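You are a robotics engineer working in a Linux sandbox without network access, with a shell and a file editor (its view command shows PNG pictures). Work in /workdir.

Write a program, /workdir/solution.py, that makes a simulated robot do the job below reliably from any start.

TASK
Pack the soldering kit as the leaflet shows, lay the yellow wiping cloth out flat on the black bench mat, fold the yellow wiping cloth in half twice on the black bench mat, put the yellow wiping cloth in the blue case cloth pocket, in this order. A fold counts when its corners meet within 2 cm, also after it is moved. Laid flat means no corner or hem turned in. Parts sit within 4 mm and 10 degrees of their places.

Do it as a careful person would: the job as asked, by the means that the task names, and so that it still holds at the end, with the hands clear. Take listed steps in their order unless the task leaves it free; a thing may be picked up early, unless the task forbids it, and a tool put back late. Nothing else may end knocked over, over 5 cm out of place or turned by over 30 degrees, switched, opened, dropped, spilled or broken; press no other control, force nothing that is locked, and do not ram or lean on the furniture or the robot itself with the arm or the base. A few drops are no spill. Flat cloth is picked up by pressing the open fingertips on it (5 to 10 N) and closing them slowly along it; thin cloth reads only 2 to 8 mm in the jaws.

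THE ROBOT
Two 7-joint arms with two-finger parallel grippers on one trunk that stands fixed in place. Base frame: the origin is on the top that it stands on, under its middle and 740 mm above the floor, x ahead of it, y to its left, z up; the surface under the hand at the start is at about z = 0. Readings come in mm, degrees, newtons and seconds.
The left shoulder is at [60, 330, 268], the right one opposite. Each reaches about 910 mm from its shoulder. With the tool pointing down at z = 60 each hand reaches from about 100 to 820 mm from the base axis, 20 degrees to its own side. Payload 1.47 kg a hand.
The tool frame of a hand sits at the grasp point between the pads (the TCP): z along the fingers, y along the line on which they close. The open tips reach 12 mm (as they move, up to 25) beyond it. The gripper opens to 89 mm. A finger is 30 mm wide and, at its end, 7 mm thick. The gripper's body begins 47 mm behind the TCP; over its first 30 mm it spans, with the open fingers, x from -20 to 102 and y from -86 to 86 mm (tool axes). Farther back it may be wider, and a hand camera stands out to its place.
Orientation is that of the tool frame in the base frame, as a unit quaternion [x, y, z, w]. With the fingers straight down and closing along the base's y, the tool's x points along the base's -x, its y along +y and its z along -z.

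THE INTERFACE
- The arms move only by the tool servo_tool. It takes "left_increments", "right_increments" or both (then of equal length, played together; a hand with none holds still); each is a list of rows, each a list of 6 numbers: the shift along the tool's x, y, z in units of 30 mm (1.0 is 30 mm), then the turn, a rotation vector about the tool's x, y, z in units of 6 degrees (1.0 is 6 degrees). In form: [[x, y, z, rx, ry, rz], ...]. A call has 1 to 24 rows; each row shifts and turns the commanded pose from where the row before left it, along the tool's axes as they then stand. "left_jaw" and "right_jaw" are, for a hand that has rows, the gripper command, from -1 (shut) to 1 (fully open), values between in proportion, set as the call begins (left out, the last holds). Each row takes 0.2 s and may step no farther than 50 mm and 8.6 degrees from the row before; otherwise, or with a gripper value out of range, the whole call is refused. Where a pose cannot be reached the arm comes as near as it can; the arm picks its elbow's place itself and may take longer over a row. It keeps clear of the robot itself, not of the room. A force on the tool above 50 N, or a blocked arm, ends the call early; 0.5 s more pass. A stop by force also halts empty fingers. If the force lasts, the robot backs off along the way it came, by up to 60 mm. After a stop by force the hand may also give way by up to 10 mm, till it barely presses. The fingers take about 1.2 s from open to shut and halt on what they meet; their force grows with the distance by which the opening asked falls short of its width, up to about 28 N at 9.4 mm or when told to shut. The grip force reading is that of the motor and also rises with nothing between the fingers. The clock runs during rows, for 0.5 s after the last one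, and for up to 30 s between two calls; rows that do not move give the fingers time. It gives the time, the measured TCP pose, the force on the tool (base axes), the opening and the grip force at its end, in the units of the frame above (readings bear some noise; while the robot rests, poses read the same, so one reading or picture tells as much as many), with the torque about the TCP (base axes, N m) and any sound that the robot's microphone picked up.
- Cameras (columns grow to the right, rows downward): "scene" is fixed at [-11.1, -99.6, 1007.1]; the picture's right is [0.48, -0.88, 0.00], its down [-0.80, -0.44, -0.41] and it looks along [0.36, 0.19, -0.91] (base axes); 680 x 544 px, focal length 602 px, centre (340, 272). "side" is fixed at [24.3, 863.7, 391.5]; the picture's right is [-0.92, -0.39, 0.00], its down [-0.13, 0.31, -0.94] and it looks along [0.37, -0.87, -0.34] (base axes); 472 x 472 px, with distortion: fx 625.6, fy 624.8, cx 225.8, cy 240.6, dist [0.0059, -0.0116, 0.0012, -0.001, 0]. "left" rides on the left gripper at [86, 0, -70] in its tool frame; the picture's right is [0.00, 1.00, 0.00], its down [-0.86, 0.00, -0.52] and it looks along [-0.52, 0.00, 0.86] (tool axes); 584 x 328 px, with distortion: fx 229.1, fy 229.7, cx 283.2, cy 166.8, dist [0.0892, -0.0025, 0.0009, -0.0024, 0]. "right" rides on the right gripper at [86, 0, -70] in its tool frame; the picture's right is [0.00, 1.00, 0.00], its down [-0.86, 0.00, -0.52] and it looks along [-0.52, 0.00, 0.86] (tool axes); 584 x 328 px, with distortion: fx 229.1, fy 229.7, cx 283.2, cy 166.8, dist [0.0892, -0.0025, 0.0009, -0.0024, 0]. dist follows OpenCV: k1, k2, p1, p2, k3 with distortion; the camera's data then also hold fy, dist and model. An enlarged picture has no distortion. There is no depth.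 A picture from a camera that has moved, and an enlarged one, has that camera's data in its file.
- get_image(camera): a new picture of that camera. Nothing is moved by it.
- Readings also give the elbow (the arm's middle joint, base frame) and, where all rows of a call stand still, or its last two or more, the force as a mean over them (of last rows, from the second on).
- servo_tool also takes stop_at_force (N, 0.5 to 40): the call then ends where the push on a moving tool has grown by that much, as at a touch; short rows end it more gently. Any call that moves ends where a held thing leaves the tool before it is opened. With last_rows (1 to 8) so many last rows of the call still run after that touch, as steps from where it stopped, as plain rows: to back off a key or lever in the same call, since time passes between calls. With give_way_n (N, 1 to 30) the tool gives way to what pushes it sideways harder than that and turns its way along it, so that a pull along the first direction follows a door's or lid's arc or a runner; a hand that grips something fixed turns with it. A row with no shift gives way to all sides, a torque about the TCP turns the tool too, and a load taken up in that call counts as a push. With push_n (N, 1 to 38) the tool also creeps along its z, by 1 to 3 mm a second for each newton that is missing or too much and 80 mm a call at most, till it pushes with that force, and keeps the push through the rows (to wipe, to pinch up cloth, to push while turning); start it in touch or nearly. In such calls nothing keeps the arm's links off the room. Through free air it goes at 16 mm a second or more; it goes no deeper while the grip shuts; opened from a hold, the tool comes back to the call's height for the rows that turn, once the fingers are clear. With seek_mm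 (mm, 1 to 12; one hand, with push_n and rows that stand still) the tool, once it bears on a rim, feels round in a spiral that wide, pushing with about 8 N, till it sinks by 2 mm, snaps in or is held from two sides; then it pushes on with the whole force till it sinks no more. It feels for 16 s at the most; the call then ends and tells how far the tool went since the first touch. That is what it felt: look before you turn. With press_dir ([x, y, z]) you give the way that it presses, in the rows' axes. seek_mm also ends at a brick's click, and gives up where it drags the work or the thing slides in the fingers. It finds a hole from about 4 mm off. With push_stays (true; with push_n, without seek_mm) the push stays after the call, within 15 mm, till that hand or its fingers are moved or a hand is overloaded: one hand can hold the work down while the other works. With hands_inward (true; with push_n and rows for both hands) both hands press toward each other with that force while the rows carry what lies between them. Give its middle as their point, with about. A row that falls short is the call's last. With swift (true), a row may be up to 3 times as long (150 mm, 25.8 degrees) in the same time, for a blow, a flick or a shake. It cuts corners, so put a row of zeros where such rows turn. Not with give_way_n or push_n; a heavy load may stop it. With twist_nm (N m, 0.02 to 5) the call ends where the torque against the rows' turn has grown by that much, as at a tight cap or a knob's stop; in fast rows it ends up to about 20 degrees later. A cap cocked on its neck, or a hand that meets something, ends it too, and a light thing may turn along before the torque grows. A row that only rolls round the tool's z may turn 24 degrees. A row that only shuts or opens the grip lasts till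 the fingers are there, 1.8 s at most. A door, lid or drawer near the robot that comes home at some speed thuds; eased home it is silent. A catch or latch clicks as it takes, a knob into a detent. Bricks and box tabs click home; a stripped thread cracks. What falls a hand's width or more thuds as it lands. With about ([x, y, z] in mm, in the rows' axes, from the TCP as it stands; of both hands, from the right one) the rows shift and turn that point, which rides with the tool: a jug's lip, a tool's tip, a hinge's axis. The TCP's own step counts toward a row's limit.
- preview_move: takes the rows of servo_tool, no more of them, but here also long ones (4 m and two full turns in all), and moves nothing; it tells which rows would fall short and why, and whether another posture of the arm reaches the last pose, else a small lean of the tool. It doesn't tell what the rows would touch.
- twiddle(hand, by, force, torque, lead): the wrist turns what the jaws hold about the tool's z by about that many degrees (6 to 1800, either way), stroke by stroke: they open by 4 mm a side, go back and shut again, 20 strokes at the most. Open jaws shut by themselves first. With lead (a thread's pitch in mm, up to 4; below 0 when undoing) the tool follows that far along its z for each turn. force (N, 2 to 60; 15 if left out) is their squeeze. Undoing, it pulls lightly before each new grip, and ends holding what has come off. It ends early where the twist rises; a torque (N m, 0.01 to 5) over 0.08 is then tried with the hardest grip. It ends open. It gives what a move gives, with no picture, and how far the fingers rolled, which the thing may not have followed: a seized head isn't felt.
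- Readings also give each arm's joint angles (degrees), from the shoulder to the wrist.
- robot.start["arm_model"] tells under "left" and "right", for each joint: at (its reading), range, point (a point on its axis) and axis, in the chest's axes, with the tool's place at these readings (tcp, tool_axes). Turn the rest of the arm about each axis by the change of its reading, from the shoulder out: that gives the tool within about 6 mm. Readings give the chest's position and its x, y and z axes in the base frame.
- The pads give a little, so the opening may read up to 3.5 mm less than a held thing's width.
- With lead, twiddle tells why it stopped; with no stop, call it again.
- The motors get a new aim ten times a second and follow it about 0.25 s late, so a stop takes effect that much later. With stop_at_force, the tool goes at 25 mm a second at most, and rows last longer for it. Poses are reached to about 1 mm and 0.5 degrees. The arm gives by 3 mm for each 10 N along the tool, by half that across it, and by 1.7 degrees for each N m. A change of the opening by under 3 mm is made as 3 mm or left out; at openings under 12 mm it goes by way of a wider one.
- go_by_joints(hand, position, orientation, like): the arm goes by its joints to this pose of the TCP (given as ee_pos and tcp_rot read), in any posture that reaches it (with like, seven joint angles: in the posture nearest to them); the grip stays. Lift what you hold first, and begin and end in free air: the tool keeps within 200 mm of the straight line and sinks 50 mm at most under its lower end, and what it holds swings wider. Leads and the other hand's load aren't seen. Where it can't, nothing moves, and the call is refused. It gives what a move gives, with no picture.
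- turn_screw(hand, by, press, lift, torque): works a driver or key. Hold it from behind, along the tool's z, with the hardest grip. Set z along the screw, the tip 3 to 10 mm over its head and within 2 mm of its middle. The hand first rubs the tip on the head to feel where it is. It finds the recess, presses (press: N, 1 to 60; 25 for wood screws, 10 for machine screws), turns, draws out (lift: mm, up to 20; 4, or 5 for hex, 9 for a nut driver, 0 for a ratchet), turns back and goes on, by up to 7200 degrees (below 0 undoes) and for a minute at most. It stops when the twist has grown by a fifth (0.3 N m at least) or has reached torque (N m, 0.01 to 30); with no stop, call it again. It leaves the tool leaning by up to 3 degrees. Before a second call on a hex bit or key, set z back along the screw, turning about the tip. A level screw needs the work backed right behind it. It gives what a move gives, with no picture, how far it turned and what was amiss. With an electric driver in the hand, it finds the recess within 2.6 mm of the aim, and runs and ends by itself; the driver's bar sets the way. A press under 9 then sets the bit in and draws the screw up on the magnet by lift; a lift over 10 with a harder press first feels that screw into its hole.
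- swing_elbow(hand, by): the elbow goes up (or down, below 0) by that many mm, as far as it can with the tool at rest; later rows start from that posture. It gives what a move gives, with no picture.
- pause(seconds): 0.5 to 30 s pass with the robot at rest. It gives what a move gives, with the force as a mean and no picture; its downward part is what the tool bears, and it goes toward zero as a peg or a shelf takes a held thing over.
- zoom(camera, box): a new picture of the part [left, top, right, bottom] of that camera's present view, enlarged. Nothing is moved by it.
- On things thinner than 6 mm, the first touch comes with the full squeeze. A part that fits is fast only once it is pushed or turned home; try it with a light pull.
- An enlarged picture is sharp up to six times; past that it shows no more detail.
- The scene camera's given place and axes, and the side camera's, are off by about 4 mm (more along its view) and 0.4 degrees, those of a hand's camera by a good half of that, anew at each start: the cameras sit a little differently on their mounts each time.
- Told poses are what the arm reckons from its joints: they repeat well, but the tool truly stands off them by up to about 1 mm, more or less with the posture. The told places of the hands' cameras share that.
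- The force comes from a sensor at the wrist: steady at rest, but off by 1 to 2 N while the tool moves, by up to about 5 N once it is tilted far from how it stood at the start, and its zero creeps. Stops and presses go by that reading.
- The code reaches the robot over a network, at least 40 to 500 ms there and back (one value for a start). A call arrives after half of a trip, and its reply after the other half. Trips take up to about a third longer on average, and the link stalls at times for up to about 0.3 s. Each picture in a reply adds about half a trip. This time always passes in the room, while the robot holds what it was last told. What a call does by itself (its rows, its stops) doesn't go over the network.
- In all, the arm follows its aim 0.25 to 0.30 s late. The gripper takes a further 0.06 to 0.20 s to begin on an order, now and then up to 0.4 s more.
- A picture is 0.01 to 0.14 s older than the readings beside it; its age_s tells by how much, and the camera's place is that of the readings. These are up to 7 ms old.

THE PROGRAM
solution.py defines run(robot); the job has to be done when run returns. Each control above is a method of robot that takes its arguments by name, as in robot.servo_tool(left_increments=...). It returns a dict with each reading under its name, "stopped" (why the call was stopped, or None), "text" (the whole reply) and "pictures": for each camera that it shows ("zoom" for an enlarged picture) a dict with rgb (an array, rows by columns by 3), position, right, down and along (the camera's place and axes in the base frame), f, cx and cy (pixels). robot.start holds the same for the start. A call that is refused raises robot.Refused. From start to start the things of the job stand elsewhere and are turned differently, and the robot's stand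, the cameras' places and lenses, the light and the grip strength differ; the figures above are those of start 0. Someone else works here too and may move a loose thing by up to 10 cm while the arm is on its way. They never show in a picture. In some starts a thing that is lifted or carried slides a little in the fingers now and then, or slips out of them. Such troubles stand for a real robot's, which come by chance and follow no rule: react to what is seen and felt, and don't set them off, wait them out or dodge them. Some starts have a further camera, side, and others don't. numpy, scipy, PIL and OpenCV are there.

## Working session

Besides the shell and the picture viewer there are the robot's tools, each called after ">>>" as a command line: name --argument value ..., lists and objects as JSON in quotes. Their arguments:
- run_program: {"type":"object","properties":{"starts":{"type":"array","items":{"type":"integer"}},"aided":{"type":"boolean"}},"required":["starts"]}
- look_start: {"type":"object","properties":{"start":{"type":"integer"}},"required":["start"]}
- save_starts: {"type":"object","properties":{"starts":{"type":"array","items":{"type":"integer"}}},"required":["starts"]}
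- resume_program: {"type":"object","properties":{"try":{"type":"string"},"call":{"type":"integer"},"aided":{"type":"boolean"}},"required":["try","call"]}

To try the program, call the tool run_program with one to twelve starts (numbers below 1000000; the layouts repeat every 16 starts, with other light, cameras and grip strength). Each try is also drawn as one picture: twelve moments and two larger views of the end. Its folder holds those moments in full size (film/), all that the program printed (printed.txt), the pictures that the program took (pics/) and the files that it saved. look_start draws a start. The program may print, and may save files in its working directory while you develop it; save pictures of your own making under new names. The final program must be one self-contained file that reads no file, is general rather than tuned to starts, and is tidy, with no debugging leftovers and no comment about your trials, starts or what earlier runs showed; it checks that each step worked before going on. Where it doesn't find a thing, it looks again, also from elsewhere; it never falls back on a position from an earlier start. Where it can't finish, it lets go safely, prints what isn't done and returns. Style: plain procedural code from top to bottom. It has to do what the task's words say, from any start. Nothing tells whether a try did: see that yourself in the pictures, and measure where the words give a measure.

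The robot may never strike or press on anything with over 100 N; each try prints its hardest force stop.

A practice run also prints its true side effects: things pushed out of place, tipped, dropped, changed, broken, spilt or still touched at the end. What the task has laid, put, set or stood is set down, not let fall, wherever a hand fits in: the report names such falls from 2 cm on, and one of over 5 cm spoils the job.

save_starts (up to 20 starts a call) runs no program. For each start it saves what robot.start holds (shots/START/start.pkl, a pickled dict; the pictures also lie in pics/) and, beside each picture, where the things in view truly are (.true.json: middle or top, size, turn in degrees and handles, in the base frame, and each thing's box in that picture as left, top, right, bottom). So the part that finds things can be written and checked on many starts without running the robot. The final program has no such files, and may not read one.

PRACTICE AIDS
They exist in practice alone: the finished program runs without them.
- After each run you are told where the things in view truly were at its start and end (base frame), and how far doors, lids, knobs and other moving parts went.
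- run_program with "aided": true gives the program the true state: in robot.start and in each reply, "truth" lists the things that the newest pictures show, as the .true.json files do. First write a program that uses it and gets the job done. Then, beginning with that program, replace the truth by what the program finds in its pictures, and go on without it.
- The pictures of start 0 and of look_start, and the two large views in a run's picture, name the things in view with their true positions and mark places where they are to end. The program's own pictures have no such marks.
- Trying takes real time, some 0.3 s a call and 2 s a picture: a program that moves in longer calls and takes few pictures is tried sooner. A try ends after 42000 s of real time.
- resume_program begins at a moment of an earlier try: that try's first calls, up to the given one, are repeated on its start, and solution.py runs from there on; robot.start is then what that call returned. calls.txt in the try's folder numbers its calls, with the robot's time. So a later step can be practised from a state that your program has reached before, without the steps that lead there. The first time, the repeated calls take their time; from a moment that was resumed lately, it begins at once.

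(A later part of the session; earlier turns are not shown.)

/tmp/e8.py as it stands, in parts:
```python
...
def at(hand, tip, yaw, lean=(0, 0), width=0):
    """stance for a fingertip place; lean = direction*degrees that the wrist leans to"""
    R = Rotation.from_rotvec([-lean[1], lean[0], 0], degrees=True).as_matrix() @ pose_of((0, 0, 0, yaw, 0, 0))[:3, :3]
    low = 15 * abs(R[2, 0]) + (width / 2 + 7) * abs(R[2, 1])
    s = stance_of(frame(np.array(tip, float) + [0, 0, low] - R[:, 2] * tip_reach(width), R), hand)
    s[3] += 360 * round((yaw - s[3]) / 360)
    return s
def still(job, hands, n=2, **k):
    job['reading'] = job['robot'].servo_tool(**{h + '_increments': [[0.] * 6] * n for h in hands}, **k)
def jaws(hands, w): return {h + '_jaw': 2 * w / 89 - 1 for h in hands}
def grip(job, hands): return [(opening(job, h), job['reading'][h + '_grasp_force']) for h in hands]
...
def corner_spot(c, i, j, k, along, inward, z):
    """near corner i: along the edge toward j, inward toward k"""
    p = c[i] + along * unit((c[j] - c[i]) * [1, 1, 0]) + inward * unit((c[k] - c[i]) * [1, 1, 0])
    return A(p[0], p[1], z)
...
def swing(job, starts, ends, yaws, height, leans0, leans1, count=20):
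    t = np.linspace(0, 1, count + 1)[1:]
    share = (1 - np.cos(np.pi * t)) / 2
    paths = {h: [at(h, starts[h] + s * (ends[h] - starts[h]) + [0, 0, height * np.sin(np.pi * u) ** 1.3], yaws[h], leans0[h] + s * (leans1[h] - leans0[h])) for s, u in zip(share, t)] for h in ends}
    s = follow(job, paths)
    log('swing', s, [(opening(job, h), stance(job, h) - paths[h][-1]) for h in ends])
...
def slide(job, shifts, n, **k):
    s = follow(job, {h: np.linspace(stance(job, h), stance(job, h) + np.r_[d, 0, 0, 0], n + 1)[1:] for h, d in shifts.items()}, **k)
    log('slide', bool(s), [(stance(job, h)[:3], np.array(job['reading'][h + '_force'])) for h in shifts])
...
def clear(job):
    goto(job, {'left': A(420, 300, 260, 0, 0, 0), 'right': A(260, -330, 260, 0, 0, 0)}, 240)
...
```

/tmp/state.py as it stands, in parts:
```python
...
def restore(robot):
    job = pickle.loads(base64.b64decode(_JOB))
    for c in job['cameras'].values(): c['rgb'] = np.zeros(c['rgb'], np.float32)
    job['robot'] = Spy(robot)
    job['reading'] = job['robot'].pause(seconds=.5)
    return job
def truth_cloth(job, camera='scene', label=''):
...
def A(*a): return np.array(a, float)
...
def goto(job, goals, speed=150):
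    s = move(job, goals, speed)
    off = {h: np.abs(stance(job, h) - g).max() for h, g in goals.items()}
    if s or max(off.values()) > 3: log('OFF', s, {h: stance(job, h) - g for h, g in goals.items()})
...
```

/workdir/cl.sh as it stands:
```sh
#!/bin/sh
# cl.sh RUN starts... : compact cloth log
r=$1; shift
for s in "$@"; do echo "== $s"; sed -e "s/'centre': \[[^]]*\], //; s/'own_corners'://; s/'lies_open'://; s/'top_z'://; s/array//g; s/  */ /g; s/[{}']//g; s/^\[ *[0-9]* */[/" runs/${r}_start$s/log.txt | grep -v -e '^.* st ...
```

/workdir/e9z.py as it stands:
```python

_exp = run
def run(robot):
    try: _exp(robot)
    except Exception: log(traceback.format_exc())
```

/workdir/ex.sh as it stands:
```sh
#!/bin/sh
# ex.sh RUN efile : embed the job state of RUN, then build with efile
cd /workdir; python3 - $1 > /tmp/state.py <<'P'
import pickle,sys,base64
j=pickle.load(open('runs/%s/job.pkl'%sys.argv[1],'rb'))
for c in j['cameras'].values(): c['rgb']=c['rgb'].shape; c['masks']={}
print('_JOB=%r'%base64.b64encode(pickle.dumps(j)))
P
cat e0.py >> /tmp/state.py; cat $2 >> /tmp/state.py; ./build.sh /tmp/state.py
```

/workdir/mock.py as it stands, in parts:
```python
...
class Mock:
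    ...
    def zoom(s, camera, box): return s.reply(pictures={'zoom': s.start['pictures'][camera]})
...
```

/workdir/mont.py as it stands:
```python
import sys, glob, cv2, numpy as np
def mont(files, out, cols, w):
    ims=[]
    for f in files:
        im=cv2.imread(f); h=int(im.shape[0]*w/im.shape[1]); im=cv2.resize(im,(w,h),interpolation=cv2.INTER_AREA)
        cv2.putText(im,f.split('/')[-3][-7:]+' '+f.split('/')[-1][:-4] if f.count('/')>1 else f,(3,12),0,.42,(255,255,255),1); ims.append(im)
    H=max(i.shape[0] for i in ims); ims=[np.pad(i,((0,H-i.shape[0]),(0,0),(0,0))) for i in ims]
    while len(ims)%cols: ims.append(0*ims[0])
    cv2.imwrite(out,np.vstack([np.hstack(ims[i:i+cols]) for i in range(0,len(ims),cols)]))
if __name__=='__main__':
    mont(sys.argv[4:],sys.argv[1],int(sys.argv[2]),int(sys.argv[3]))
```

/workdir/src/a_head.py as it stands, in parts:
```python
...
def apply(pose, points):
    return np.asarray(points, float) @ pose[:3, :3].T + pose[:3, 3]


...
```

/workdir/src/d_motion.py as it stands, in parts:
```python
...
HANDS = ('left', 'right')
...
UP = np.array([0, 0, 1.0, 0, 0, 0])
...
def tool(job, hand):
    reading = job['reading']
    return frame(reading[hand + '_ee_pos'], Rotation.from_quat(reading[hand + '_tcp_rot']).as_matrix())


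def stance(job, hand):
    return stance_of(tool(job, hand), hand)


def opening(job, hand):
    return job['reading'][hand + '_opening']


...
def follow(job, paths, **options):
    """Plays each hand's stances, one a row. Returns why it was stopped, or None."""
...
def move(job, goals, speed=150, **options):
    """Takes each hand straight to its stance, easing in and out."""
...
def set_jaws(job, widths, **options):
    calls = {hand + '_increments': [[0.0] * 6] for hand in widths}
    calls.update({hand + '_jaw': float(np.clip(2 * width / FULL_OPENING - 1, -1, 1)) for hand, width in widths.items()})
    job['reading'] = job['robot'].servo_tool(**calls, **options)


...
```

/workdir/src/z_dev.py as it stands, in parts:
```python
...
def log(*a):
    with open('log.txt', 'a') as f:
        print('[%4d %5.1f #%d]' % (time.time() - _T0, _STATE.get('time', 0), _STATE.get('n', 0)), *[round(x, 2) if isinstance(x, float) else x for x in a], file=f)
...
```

View /workdir/v/m.png

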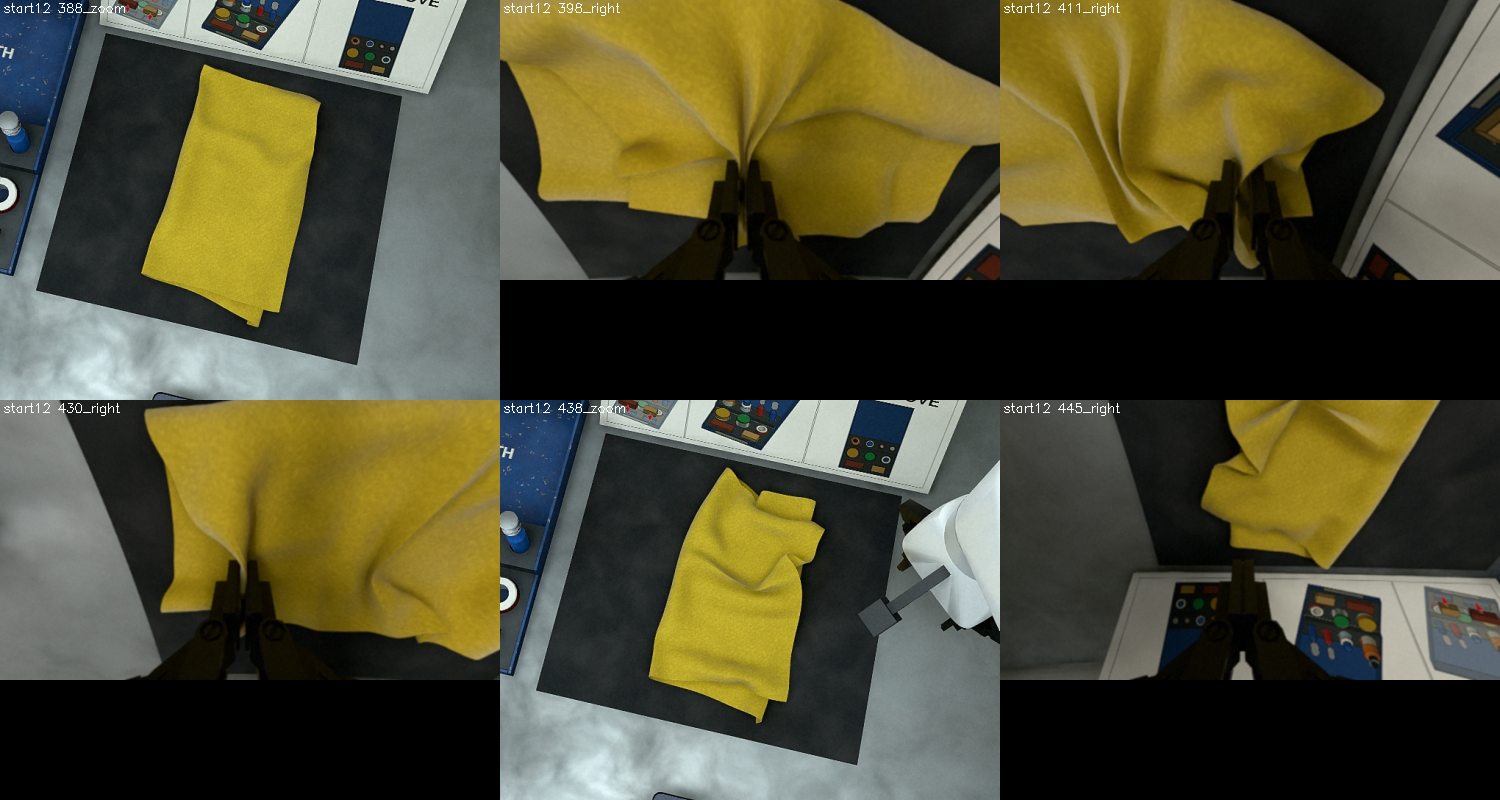

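```bash
cd /workdir
cat >> e1c.py <<'P'
def edge_pinch(job, hems, d, yaws, layers, W=44, out=3, F=8, leans=None, tilt=None):
    """hems: places on the edge; d: inward direction"""
    tilt = math.degrees(math.atan((1.5 * layers - .4) / (W + 7))) if tilt is None else tilt
    leans = leans or {h: A(0, 0) for h in hems}
    g = {h: at(h, np.r_[(hems[h] + (W / 2 - out) * d)[:2], 4 + 2 * layers], yaws[h], leans[h] - tilt * d[:2], W) for h in hems}
    set_jaws(job, {h: W for h in g})
    goto(job, {h: s + 50 * UP for h, s in g.items()}, 220); goto(job, g)
    still(job, g, 3, push_n=F)
    log('pressed', [(stance(job, h)[2:], np.array(job['reading'][h + '_force']), np.array(job['reading'][h + '_ft_torque']) * 100) for h in g])
    truth_cloth(job, 'left', 'pressed')
    follow(job, {h: np.linspace(stance(job, h), stance(job, h) + np.r_[d * (W / 2 - 3), 0, 0, 0], 4)[1:] for h in g}, push_n=F, **jaws(g, 0))
    o = [grip(job, g)]
    for h in g: job['robot'].zoom(camera=h, box=[170, 110, 400, 280])
    if min(job['reading'][h + '_grasp_force'] for h in g) < 12:
        weak = [h for h in g if job['reading'][h + '_grasp_force'] < 12]
        still(job, weak, 1, **jaws(weak, max(opening(job, h) for h in weak) + 4)); still(job, weak, 1, **jaws(weak, 0)); o.append(grip(job, g))
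    move(job, {h: stance(job, h) + 14 * UP for h in g}, 60)
    log('edge pinch', o, grip(job, g))
    return [h for h in g if opening(job, h) < 1.2]
def tip(job, h): return apply(tool(job, h), (0, 0, 24.3))
def carry_over(job, ends, d, yaws, height, z, leans=None):
    leans = leans or {h: A(0, 0) for h in ends}
    swing(job, {h: tip(job, h) for h in ends}, {h: np.r_[ends[h][:2], z + 9] for h in ends}, yaws, height, leans, leans, 18)
    truth_cloth(job, 'left', 'over')
    slide(job, {h: 18 * d - A(0, 0, 4) for h in ends}, 3, **jaws(ends, 48))
    truth_cloth(job, 'left', 'opened')
    slide(job, {h: 40 * d for h in ends}, 4)
    goto(job, {h: stance(job, h) + 100 * UP for h in ends})
P
cat > /tmp/x.py <<'P'
def run(robot):
    job = restore(robot); robot = job['robot']
    m = job['mat'][:3, 3]
    set_jaws(job, {'left': 0})
    goto(job, {'left': at('left', (385, 122, 60), 45)}); goto(job, {'left': at('left', (385, 122, 6), 45)}); goto(job, {'left': at('left', (440, 172, 6), 45)}, 60)
    goto(job, {'left': at('left', (420, 172, 150), 0)})
    c = truth_cloth(job, 'left', 'wiped')
    d = A(0, 1, 0); yaws = {h: 0 for h in HANDS}
    hems = {'left': corner_spot(c, 2, 1, 3, 16, 0, 0), 'right': corner_spot(c, 1, 2, 0, 16, 0, 0)}
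    goto(job, {'left': A(420, 0, 200, 0, 0, 0), 'right': A(180, -140, 200, 0, 0, 0)}, 240)
    if edge_pinch(job, hems, d, yaws, 1): return
    c = truth_cloth(job, 'left', 'pinched')
    carry_over(job, {'left': corner_spot(c, 3, 0, 2, 16, 40, 0), 'right': corner_spot(c, 0, 3, 1, 16, 40, 0)}, d, yaws, 110, 5)
    clear(job)
    c = truth_cloth(job, label='fold 1')
    d = A(-1, 0, 0); yaws = {'left': 270, 'right': -270}; leans = {'left': A(0, 0), 'right': A(0, 0)}
    xf, yo = max(c[2][0], c[3][0]), min(c[2][1], c[3][1])
    hems = {'left': A(xf, yo - 15, 0), 'right': A(xf, 22, 0)}
    goto(job, {'left': A(330, 330, 280, 270, 0, 0), 'right': A(330, -330, 280, -270, 0, 0)}, 240)
    if edge_pinch(job, hems, d, yaws, 2, 50): return
    c = truth_cloth(job, 'left', 'pinched')
    xn = (c[0][0] + c[1][0]) / 2
    carry_over(job, {h: A(xn + 44, hems[h][1], 0) for h in HANDS}, d, yaws, 90, 8)
    goto(job, {'left': A(400, 380, 280, 270, 0, 0), 'right': A(300, -380, 280, -270, 0, 0)}, 240)
    c = truth_cloth(job, label='fold 2')
P
cat e1c.py /tmp/x.py e9z.py > /tmp/e8.py; ./ex.sh 011_start12 /tmp/e8.py
```

```text
(no output)
```

>>> resume_program --try "027_start12" --call 317 --aided true

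```text
start 12: the program ran to its end; ended at 573 s after 39 calls; force stops 1, the hardest at 50 N; side effects: sk cloth is still touched; picture: runs/029_start12/film.png
truly, at the start (base frame, mm): orange gas can middle [455.0, -57.0, 55.0], turned 147.0 degrees; heat gel bottle middle [426.0, 22.0, 40.0], turned 18.0 degrees; red fitting brush middle [281.0, 63.0, 13.0], turned -71.0 degrees; blue fitting brush middle [280.0, 0.0, 13.0], turned -90.0 degrees; small flux tin middle [353.0, -80.0, 18.0], turned 10.0 degrees; green solder reel middle [382.0, 130.0, 23.0], turned -97.0 degrees; red tape spool middle [153.0, -70.0, 14.0], turned 13.0 degrees; brown abrasive block middle [244.0, -71.0, 15.0], turned 41.0 degrees; small olive box middle [214.0, 135.0, 16.0], turned -163.0 degrees; yellow wiping cloth middle [309.0, -221.0, 6.0], its own corners [[175.0, -148.0, 3.0], [168.0, -327.0, 1.0], [441.0, -354.0, 1.0], [446.0, -119.0, 4.0]], 64% lying open; black bench mat top [322.0, 0.0, 2.0], turned 90.0 degrees; blue case cloth pocket top [431.0, 330.0, 4.0], turned 90.0 degrees; yellow pipe tail middle [363.0, -386.0, 49.0], turned 90.0 degrees; blue pipe tail middle [311.0, -386.0, 49.0], turned 90.0 degrees; soldering kit leaflet middle [595.0, -10.0, 133.0], turned -90.0 degrees; red pipe tail middle [259.0, -386.0, 49.0], turned 90.0 degrees
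truly, at the end (base frame, mm): orange gas can middle [314.0, 433.0, 57.0], turned 147.0 degrees; heat gel bottle middle [315.0, 372.0, 42.0], turned 17.0 degrees; red fitting brush middle [315.0, 321.0, 64.0], turned 179.0 degrees; blue fitting brush middle [314.0, 276.0, 64.0], turned 167.0 degrees; small flux tin middle [251.0, 429.0, 20.0], turned 11.0 degrees; green solder reel middle [251.0, 355.0, 25.0], turned -98.0 degrees; red tape spool middle [252.0, 286.0, 16.0], turned 15.0 degrees; brown abrasive block middle [195.0, 408.0, 17.0], turned 90.0 degrees; small olive box middle [195.0, 303.0, 18.0], turned -90.0 degrees; yellow wiping cloth middle [326.0, 130.0, 8.0], its own corners [[189.0, 210.0, 1.0], [190.0, 210.0, 12.0], [399.0, 193.0, 53.0], [418.0, 175.0, 26.0]], 46% lying open; black bench mat top [322.0, 0.0, 2.0], turned 90.0 degrees; blue case cloth pocket top [431.0, 359.0, 4.0], turned 90.0 degrees; soldering kit leaflet middle [595.0, -10.0, 133.0], turned -90.0 degrees; blue soldering case middle [344.0, 359.0, 19.0], turned -90.0 degrees; yellow pipe tail middle [363.0, -386.0, 49.0], turned 90.0 degrees; blue pipe tail middle [311.0, -386.0, 49.0], turned 90.0 degrees
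```

```bash
cd /workdir; ./cl.sh 029 12; P=runs/029_start12/pics; grep -E "zoom|image" runs/029_start12/calls.txt | tail -16 | cut -c1-60 | paste - - - -; python3 mont.py v/m.png 4 380 $(ls $P/*.png | tail -16)
```

```text
== 12
[519.0 #7] wiped  26.0, [[189, 210, 5], [182, -127, 3], [455, -133, 3], [450, 192, 20]], 0.98
[527.9 #12] pressed [(([25.8, 0.1, -0.2, 1.5]), ([-1.9, 3.5, 9.4]), ([-3., 19., 3.])), (([26.4, -0.1, 0.1, 1.3]), ([-3. , -2.4, 11.2]), ([-6., 8., 3.]))]
[527.9 #13] pressed  26.0, [[189, 210, 5], [182, -127, 3], [456, -133, 3], [450, 192, 20]], 0.98
[535.4 #19] edge pinch [[(9.2, 4.7), (10.5, 24.0)], [(2.5, 23.7), (10.5, 23.5)]] [(2.5, 23.4), (10.5, 22.9)]
[535.4 #20] pinched  30.0, [[189, 210, 5], [185, -92, 14], [456, -95, 11], [450, 192, 20]], 0.89
[540.3 #21] swing None [(2.5, ([ 1.2, 1. , 0.7, 0.3, -0.6, -0.1])), (10.5, ([ 0.5, -0.2, 0.6, -0.3, -0.2, 0.1]))]
[540.3 #22] over  29.0, [[189, 210, 5], [193, 165, 14], [453, 153, 15], [446, 178, 27]], 0.46
[542.6 #23] slide False [(([434.6, 170.9, 34.2]), ([0.6, 1.6, 0.9])), (([205.6, 186.9, 35.1]), ([ 0. , -0.3, 0.4]))]
[542.6 #24] opened  27.0, [[189, 210, 5], [190, 171, 25], [454, 148, 12], [459, 189, 10]], 0.46
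[544.5 #25] slide False [(([434.4, 211.3, 34.1]), ([1.1, 0. , 0.5])), (([205. , 226.7, 34.7]), ([ 0.5, -3.4, 0. ]))]
[550.1 #28] fold 1  31.0, [[189, 210, 1], [190, 210, 12], [451, 199, 31], [458, 188, 14]], 0.5
[568.2 #34] pressed [(([ 25.2, 270.2, 0. , -2.6]), ([-0.6, 1.4, 7.4]), ([-17., 5., 0.])), (([ 25.6, -270.2, 0. , 2.3]), ([ 0.6, -0.3, 5.3]), ([ 1., -8., 3.]))]
[568.2 #35] pressed  30.0, [[189, 210, 1], [190, 210, 12], [452, 198, 30], [457, 187, 15]], 0.5
[572.5 #39] edge pinch [[(10.5, 20.7), (0.0, 19.5)]] [(9.2, 19.9), (0.0, 20.1)]
297 473.7 s zoom	299 475.6 s zoom	307 492.2 s get_image	309 493.9 s get_image
317 507.4 s zoom	324 519.2 s get_image	330 528.1 s get_image	332 530.6 s zoom
333 531.0 s zoom	337 535.7 s get_image	339 540.6 s get_image	341 542.9 s get_image
345 550.3 s zoom	352 568.5 s get_image	354 570.9 s zoom	355 571.2 s zoom
```

View /workdir/v/m.png

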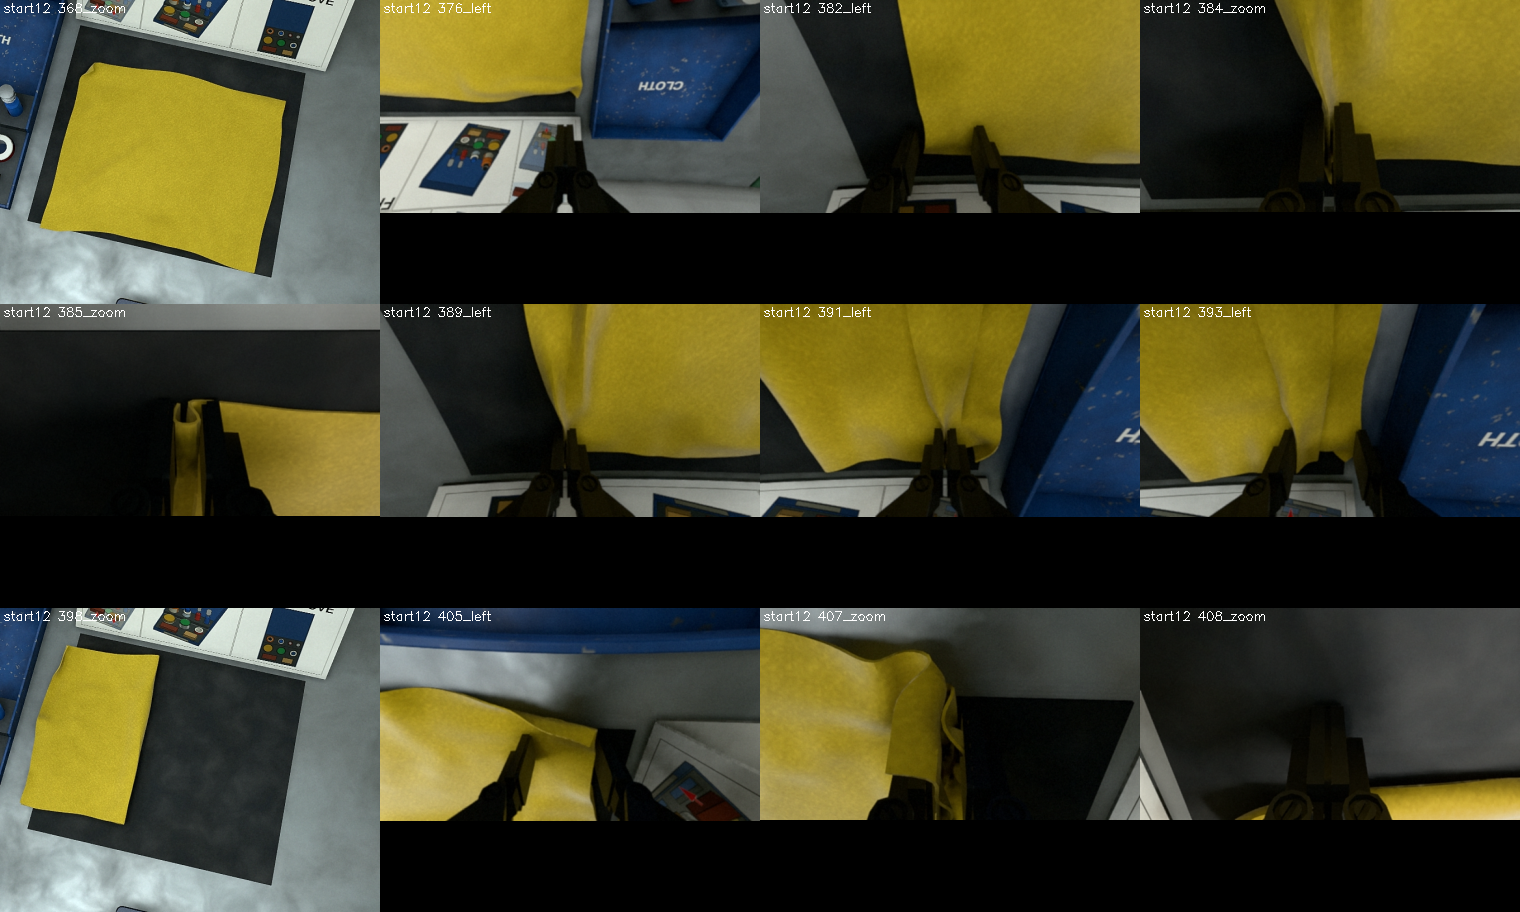

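```bash
cd /workdir; ls; wc -l src/*; cat build.sh ex.sh
```

```text
build.sh
cl.sh
col.py
dev.py
e0.py
e1.py
e1c.py
e2.py
e3.py
e4.py
e5.py
e6.py
e7.py
e8.py
e9z.py
ed.py
ex.sh
exp.py
fitcase.py
lib0.py
mock.py
mont.py
pics
rr.py
runs
shots
solution.py
sp.py
spc.sh
src
start0
t1.py
t10.py
t11.py
t2.py
t20.py
t21.py
t3.py
t4.py
t5.py
t6.py
t7.py
t8.py
t9.py
truth.py
v
vis0.py
  129 src/a_head.py
  229 src/b_vision.py
  132 src/c_find.py
  236 src/d_motion.py
  123 src/e_look.py
  295 src/f_pack.py
   25 src/y_run.py
   31 src/z_dev.py
 1200 total
#!/bin/sh
# build.sh [extra file]: development build (with logging); the final one leaves out z_dev
cd /workdir; cat src/[a-z]_*.py $1 > solution.py; python3 -c "import solution"
#!/bin/sh
# ex.sh RUN efile : embed the job state of RUN, then build with efile
cd /workdir; python3 - $1 > /tmp/state.py <<'P'
import pickle,sys,base64
j=pickle.load(open('runs/%s/job.pkl'%sys.argv[1],'rb'))
for c in j['cameras'].values(): c['rgb']=c['rgb'].shape; c['masks']={}
print('_JOB=%r'%base64.b64encode(pickle.dumps(j)))
P
cat e0.py >> /tmp/state.py; cat $2 >> /tmp/state.py; ./build.sh /tmp/state.py
```

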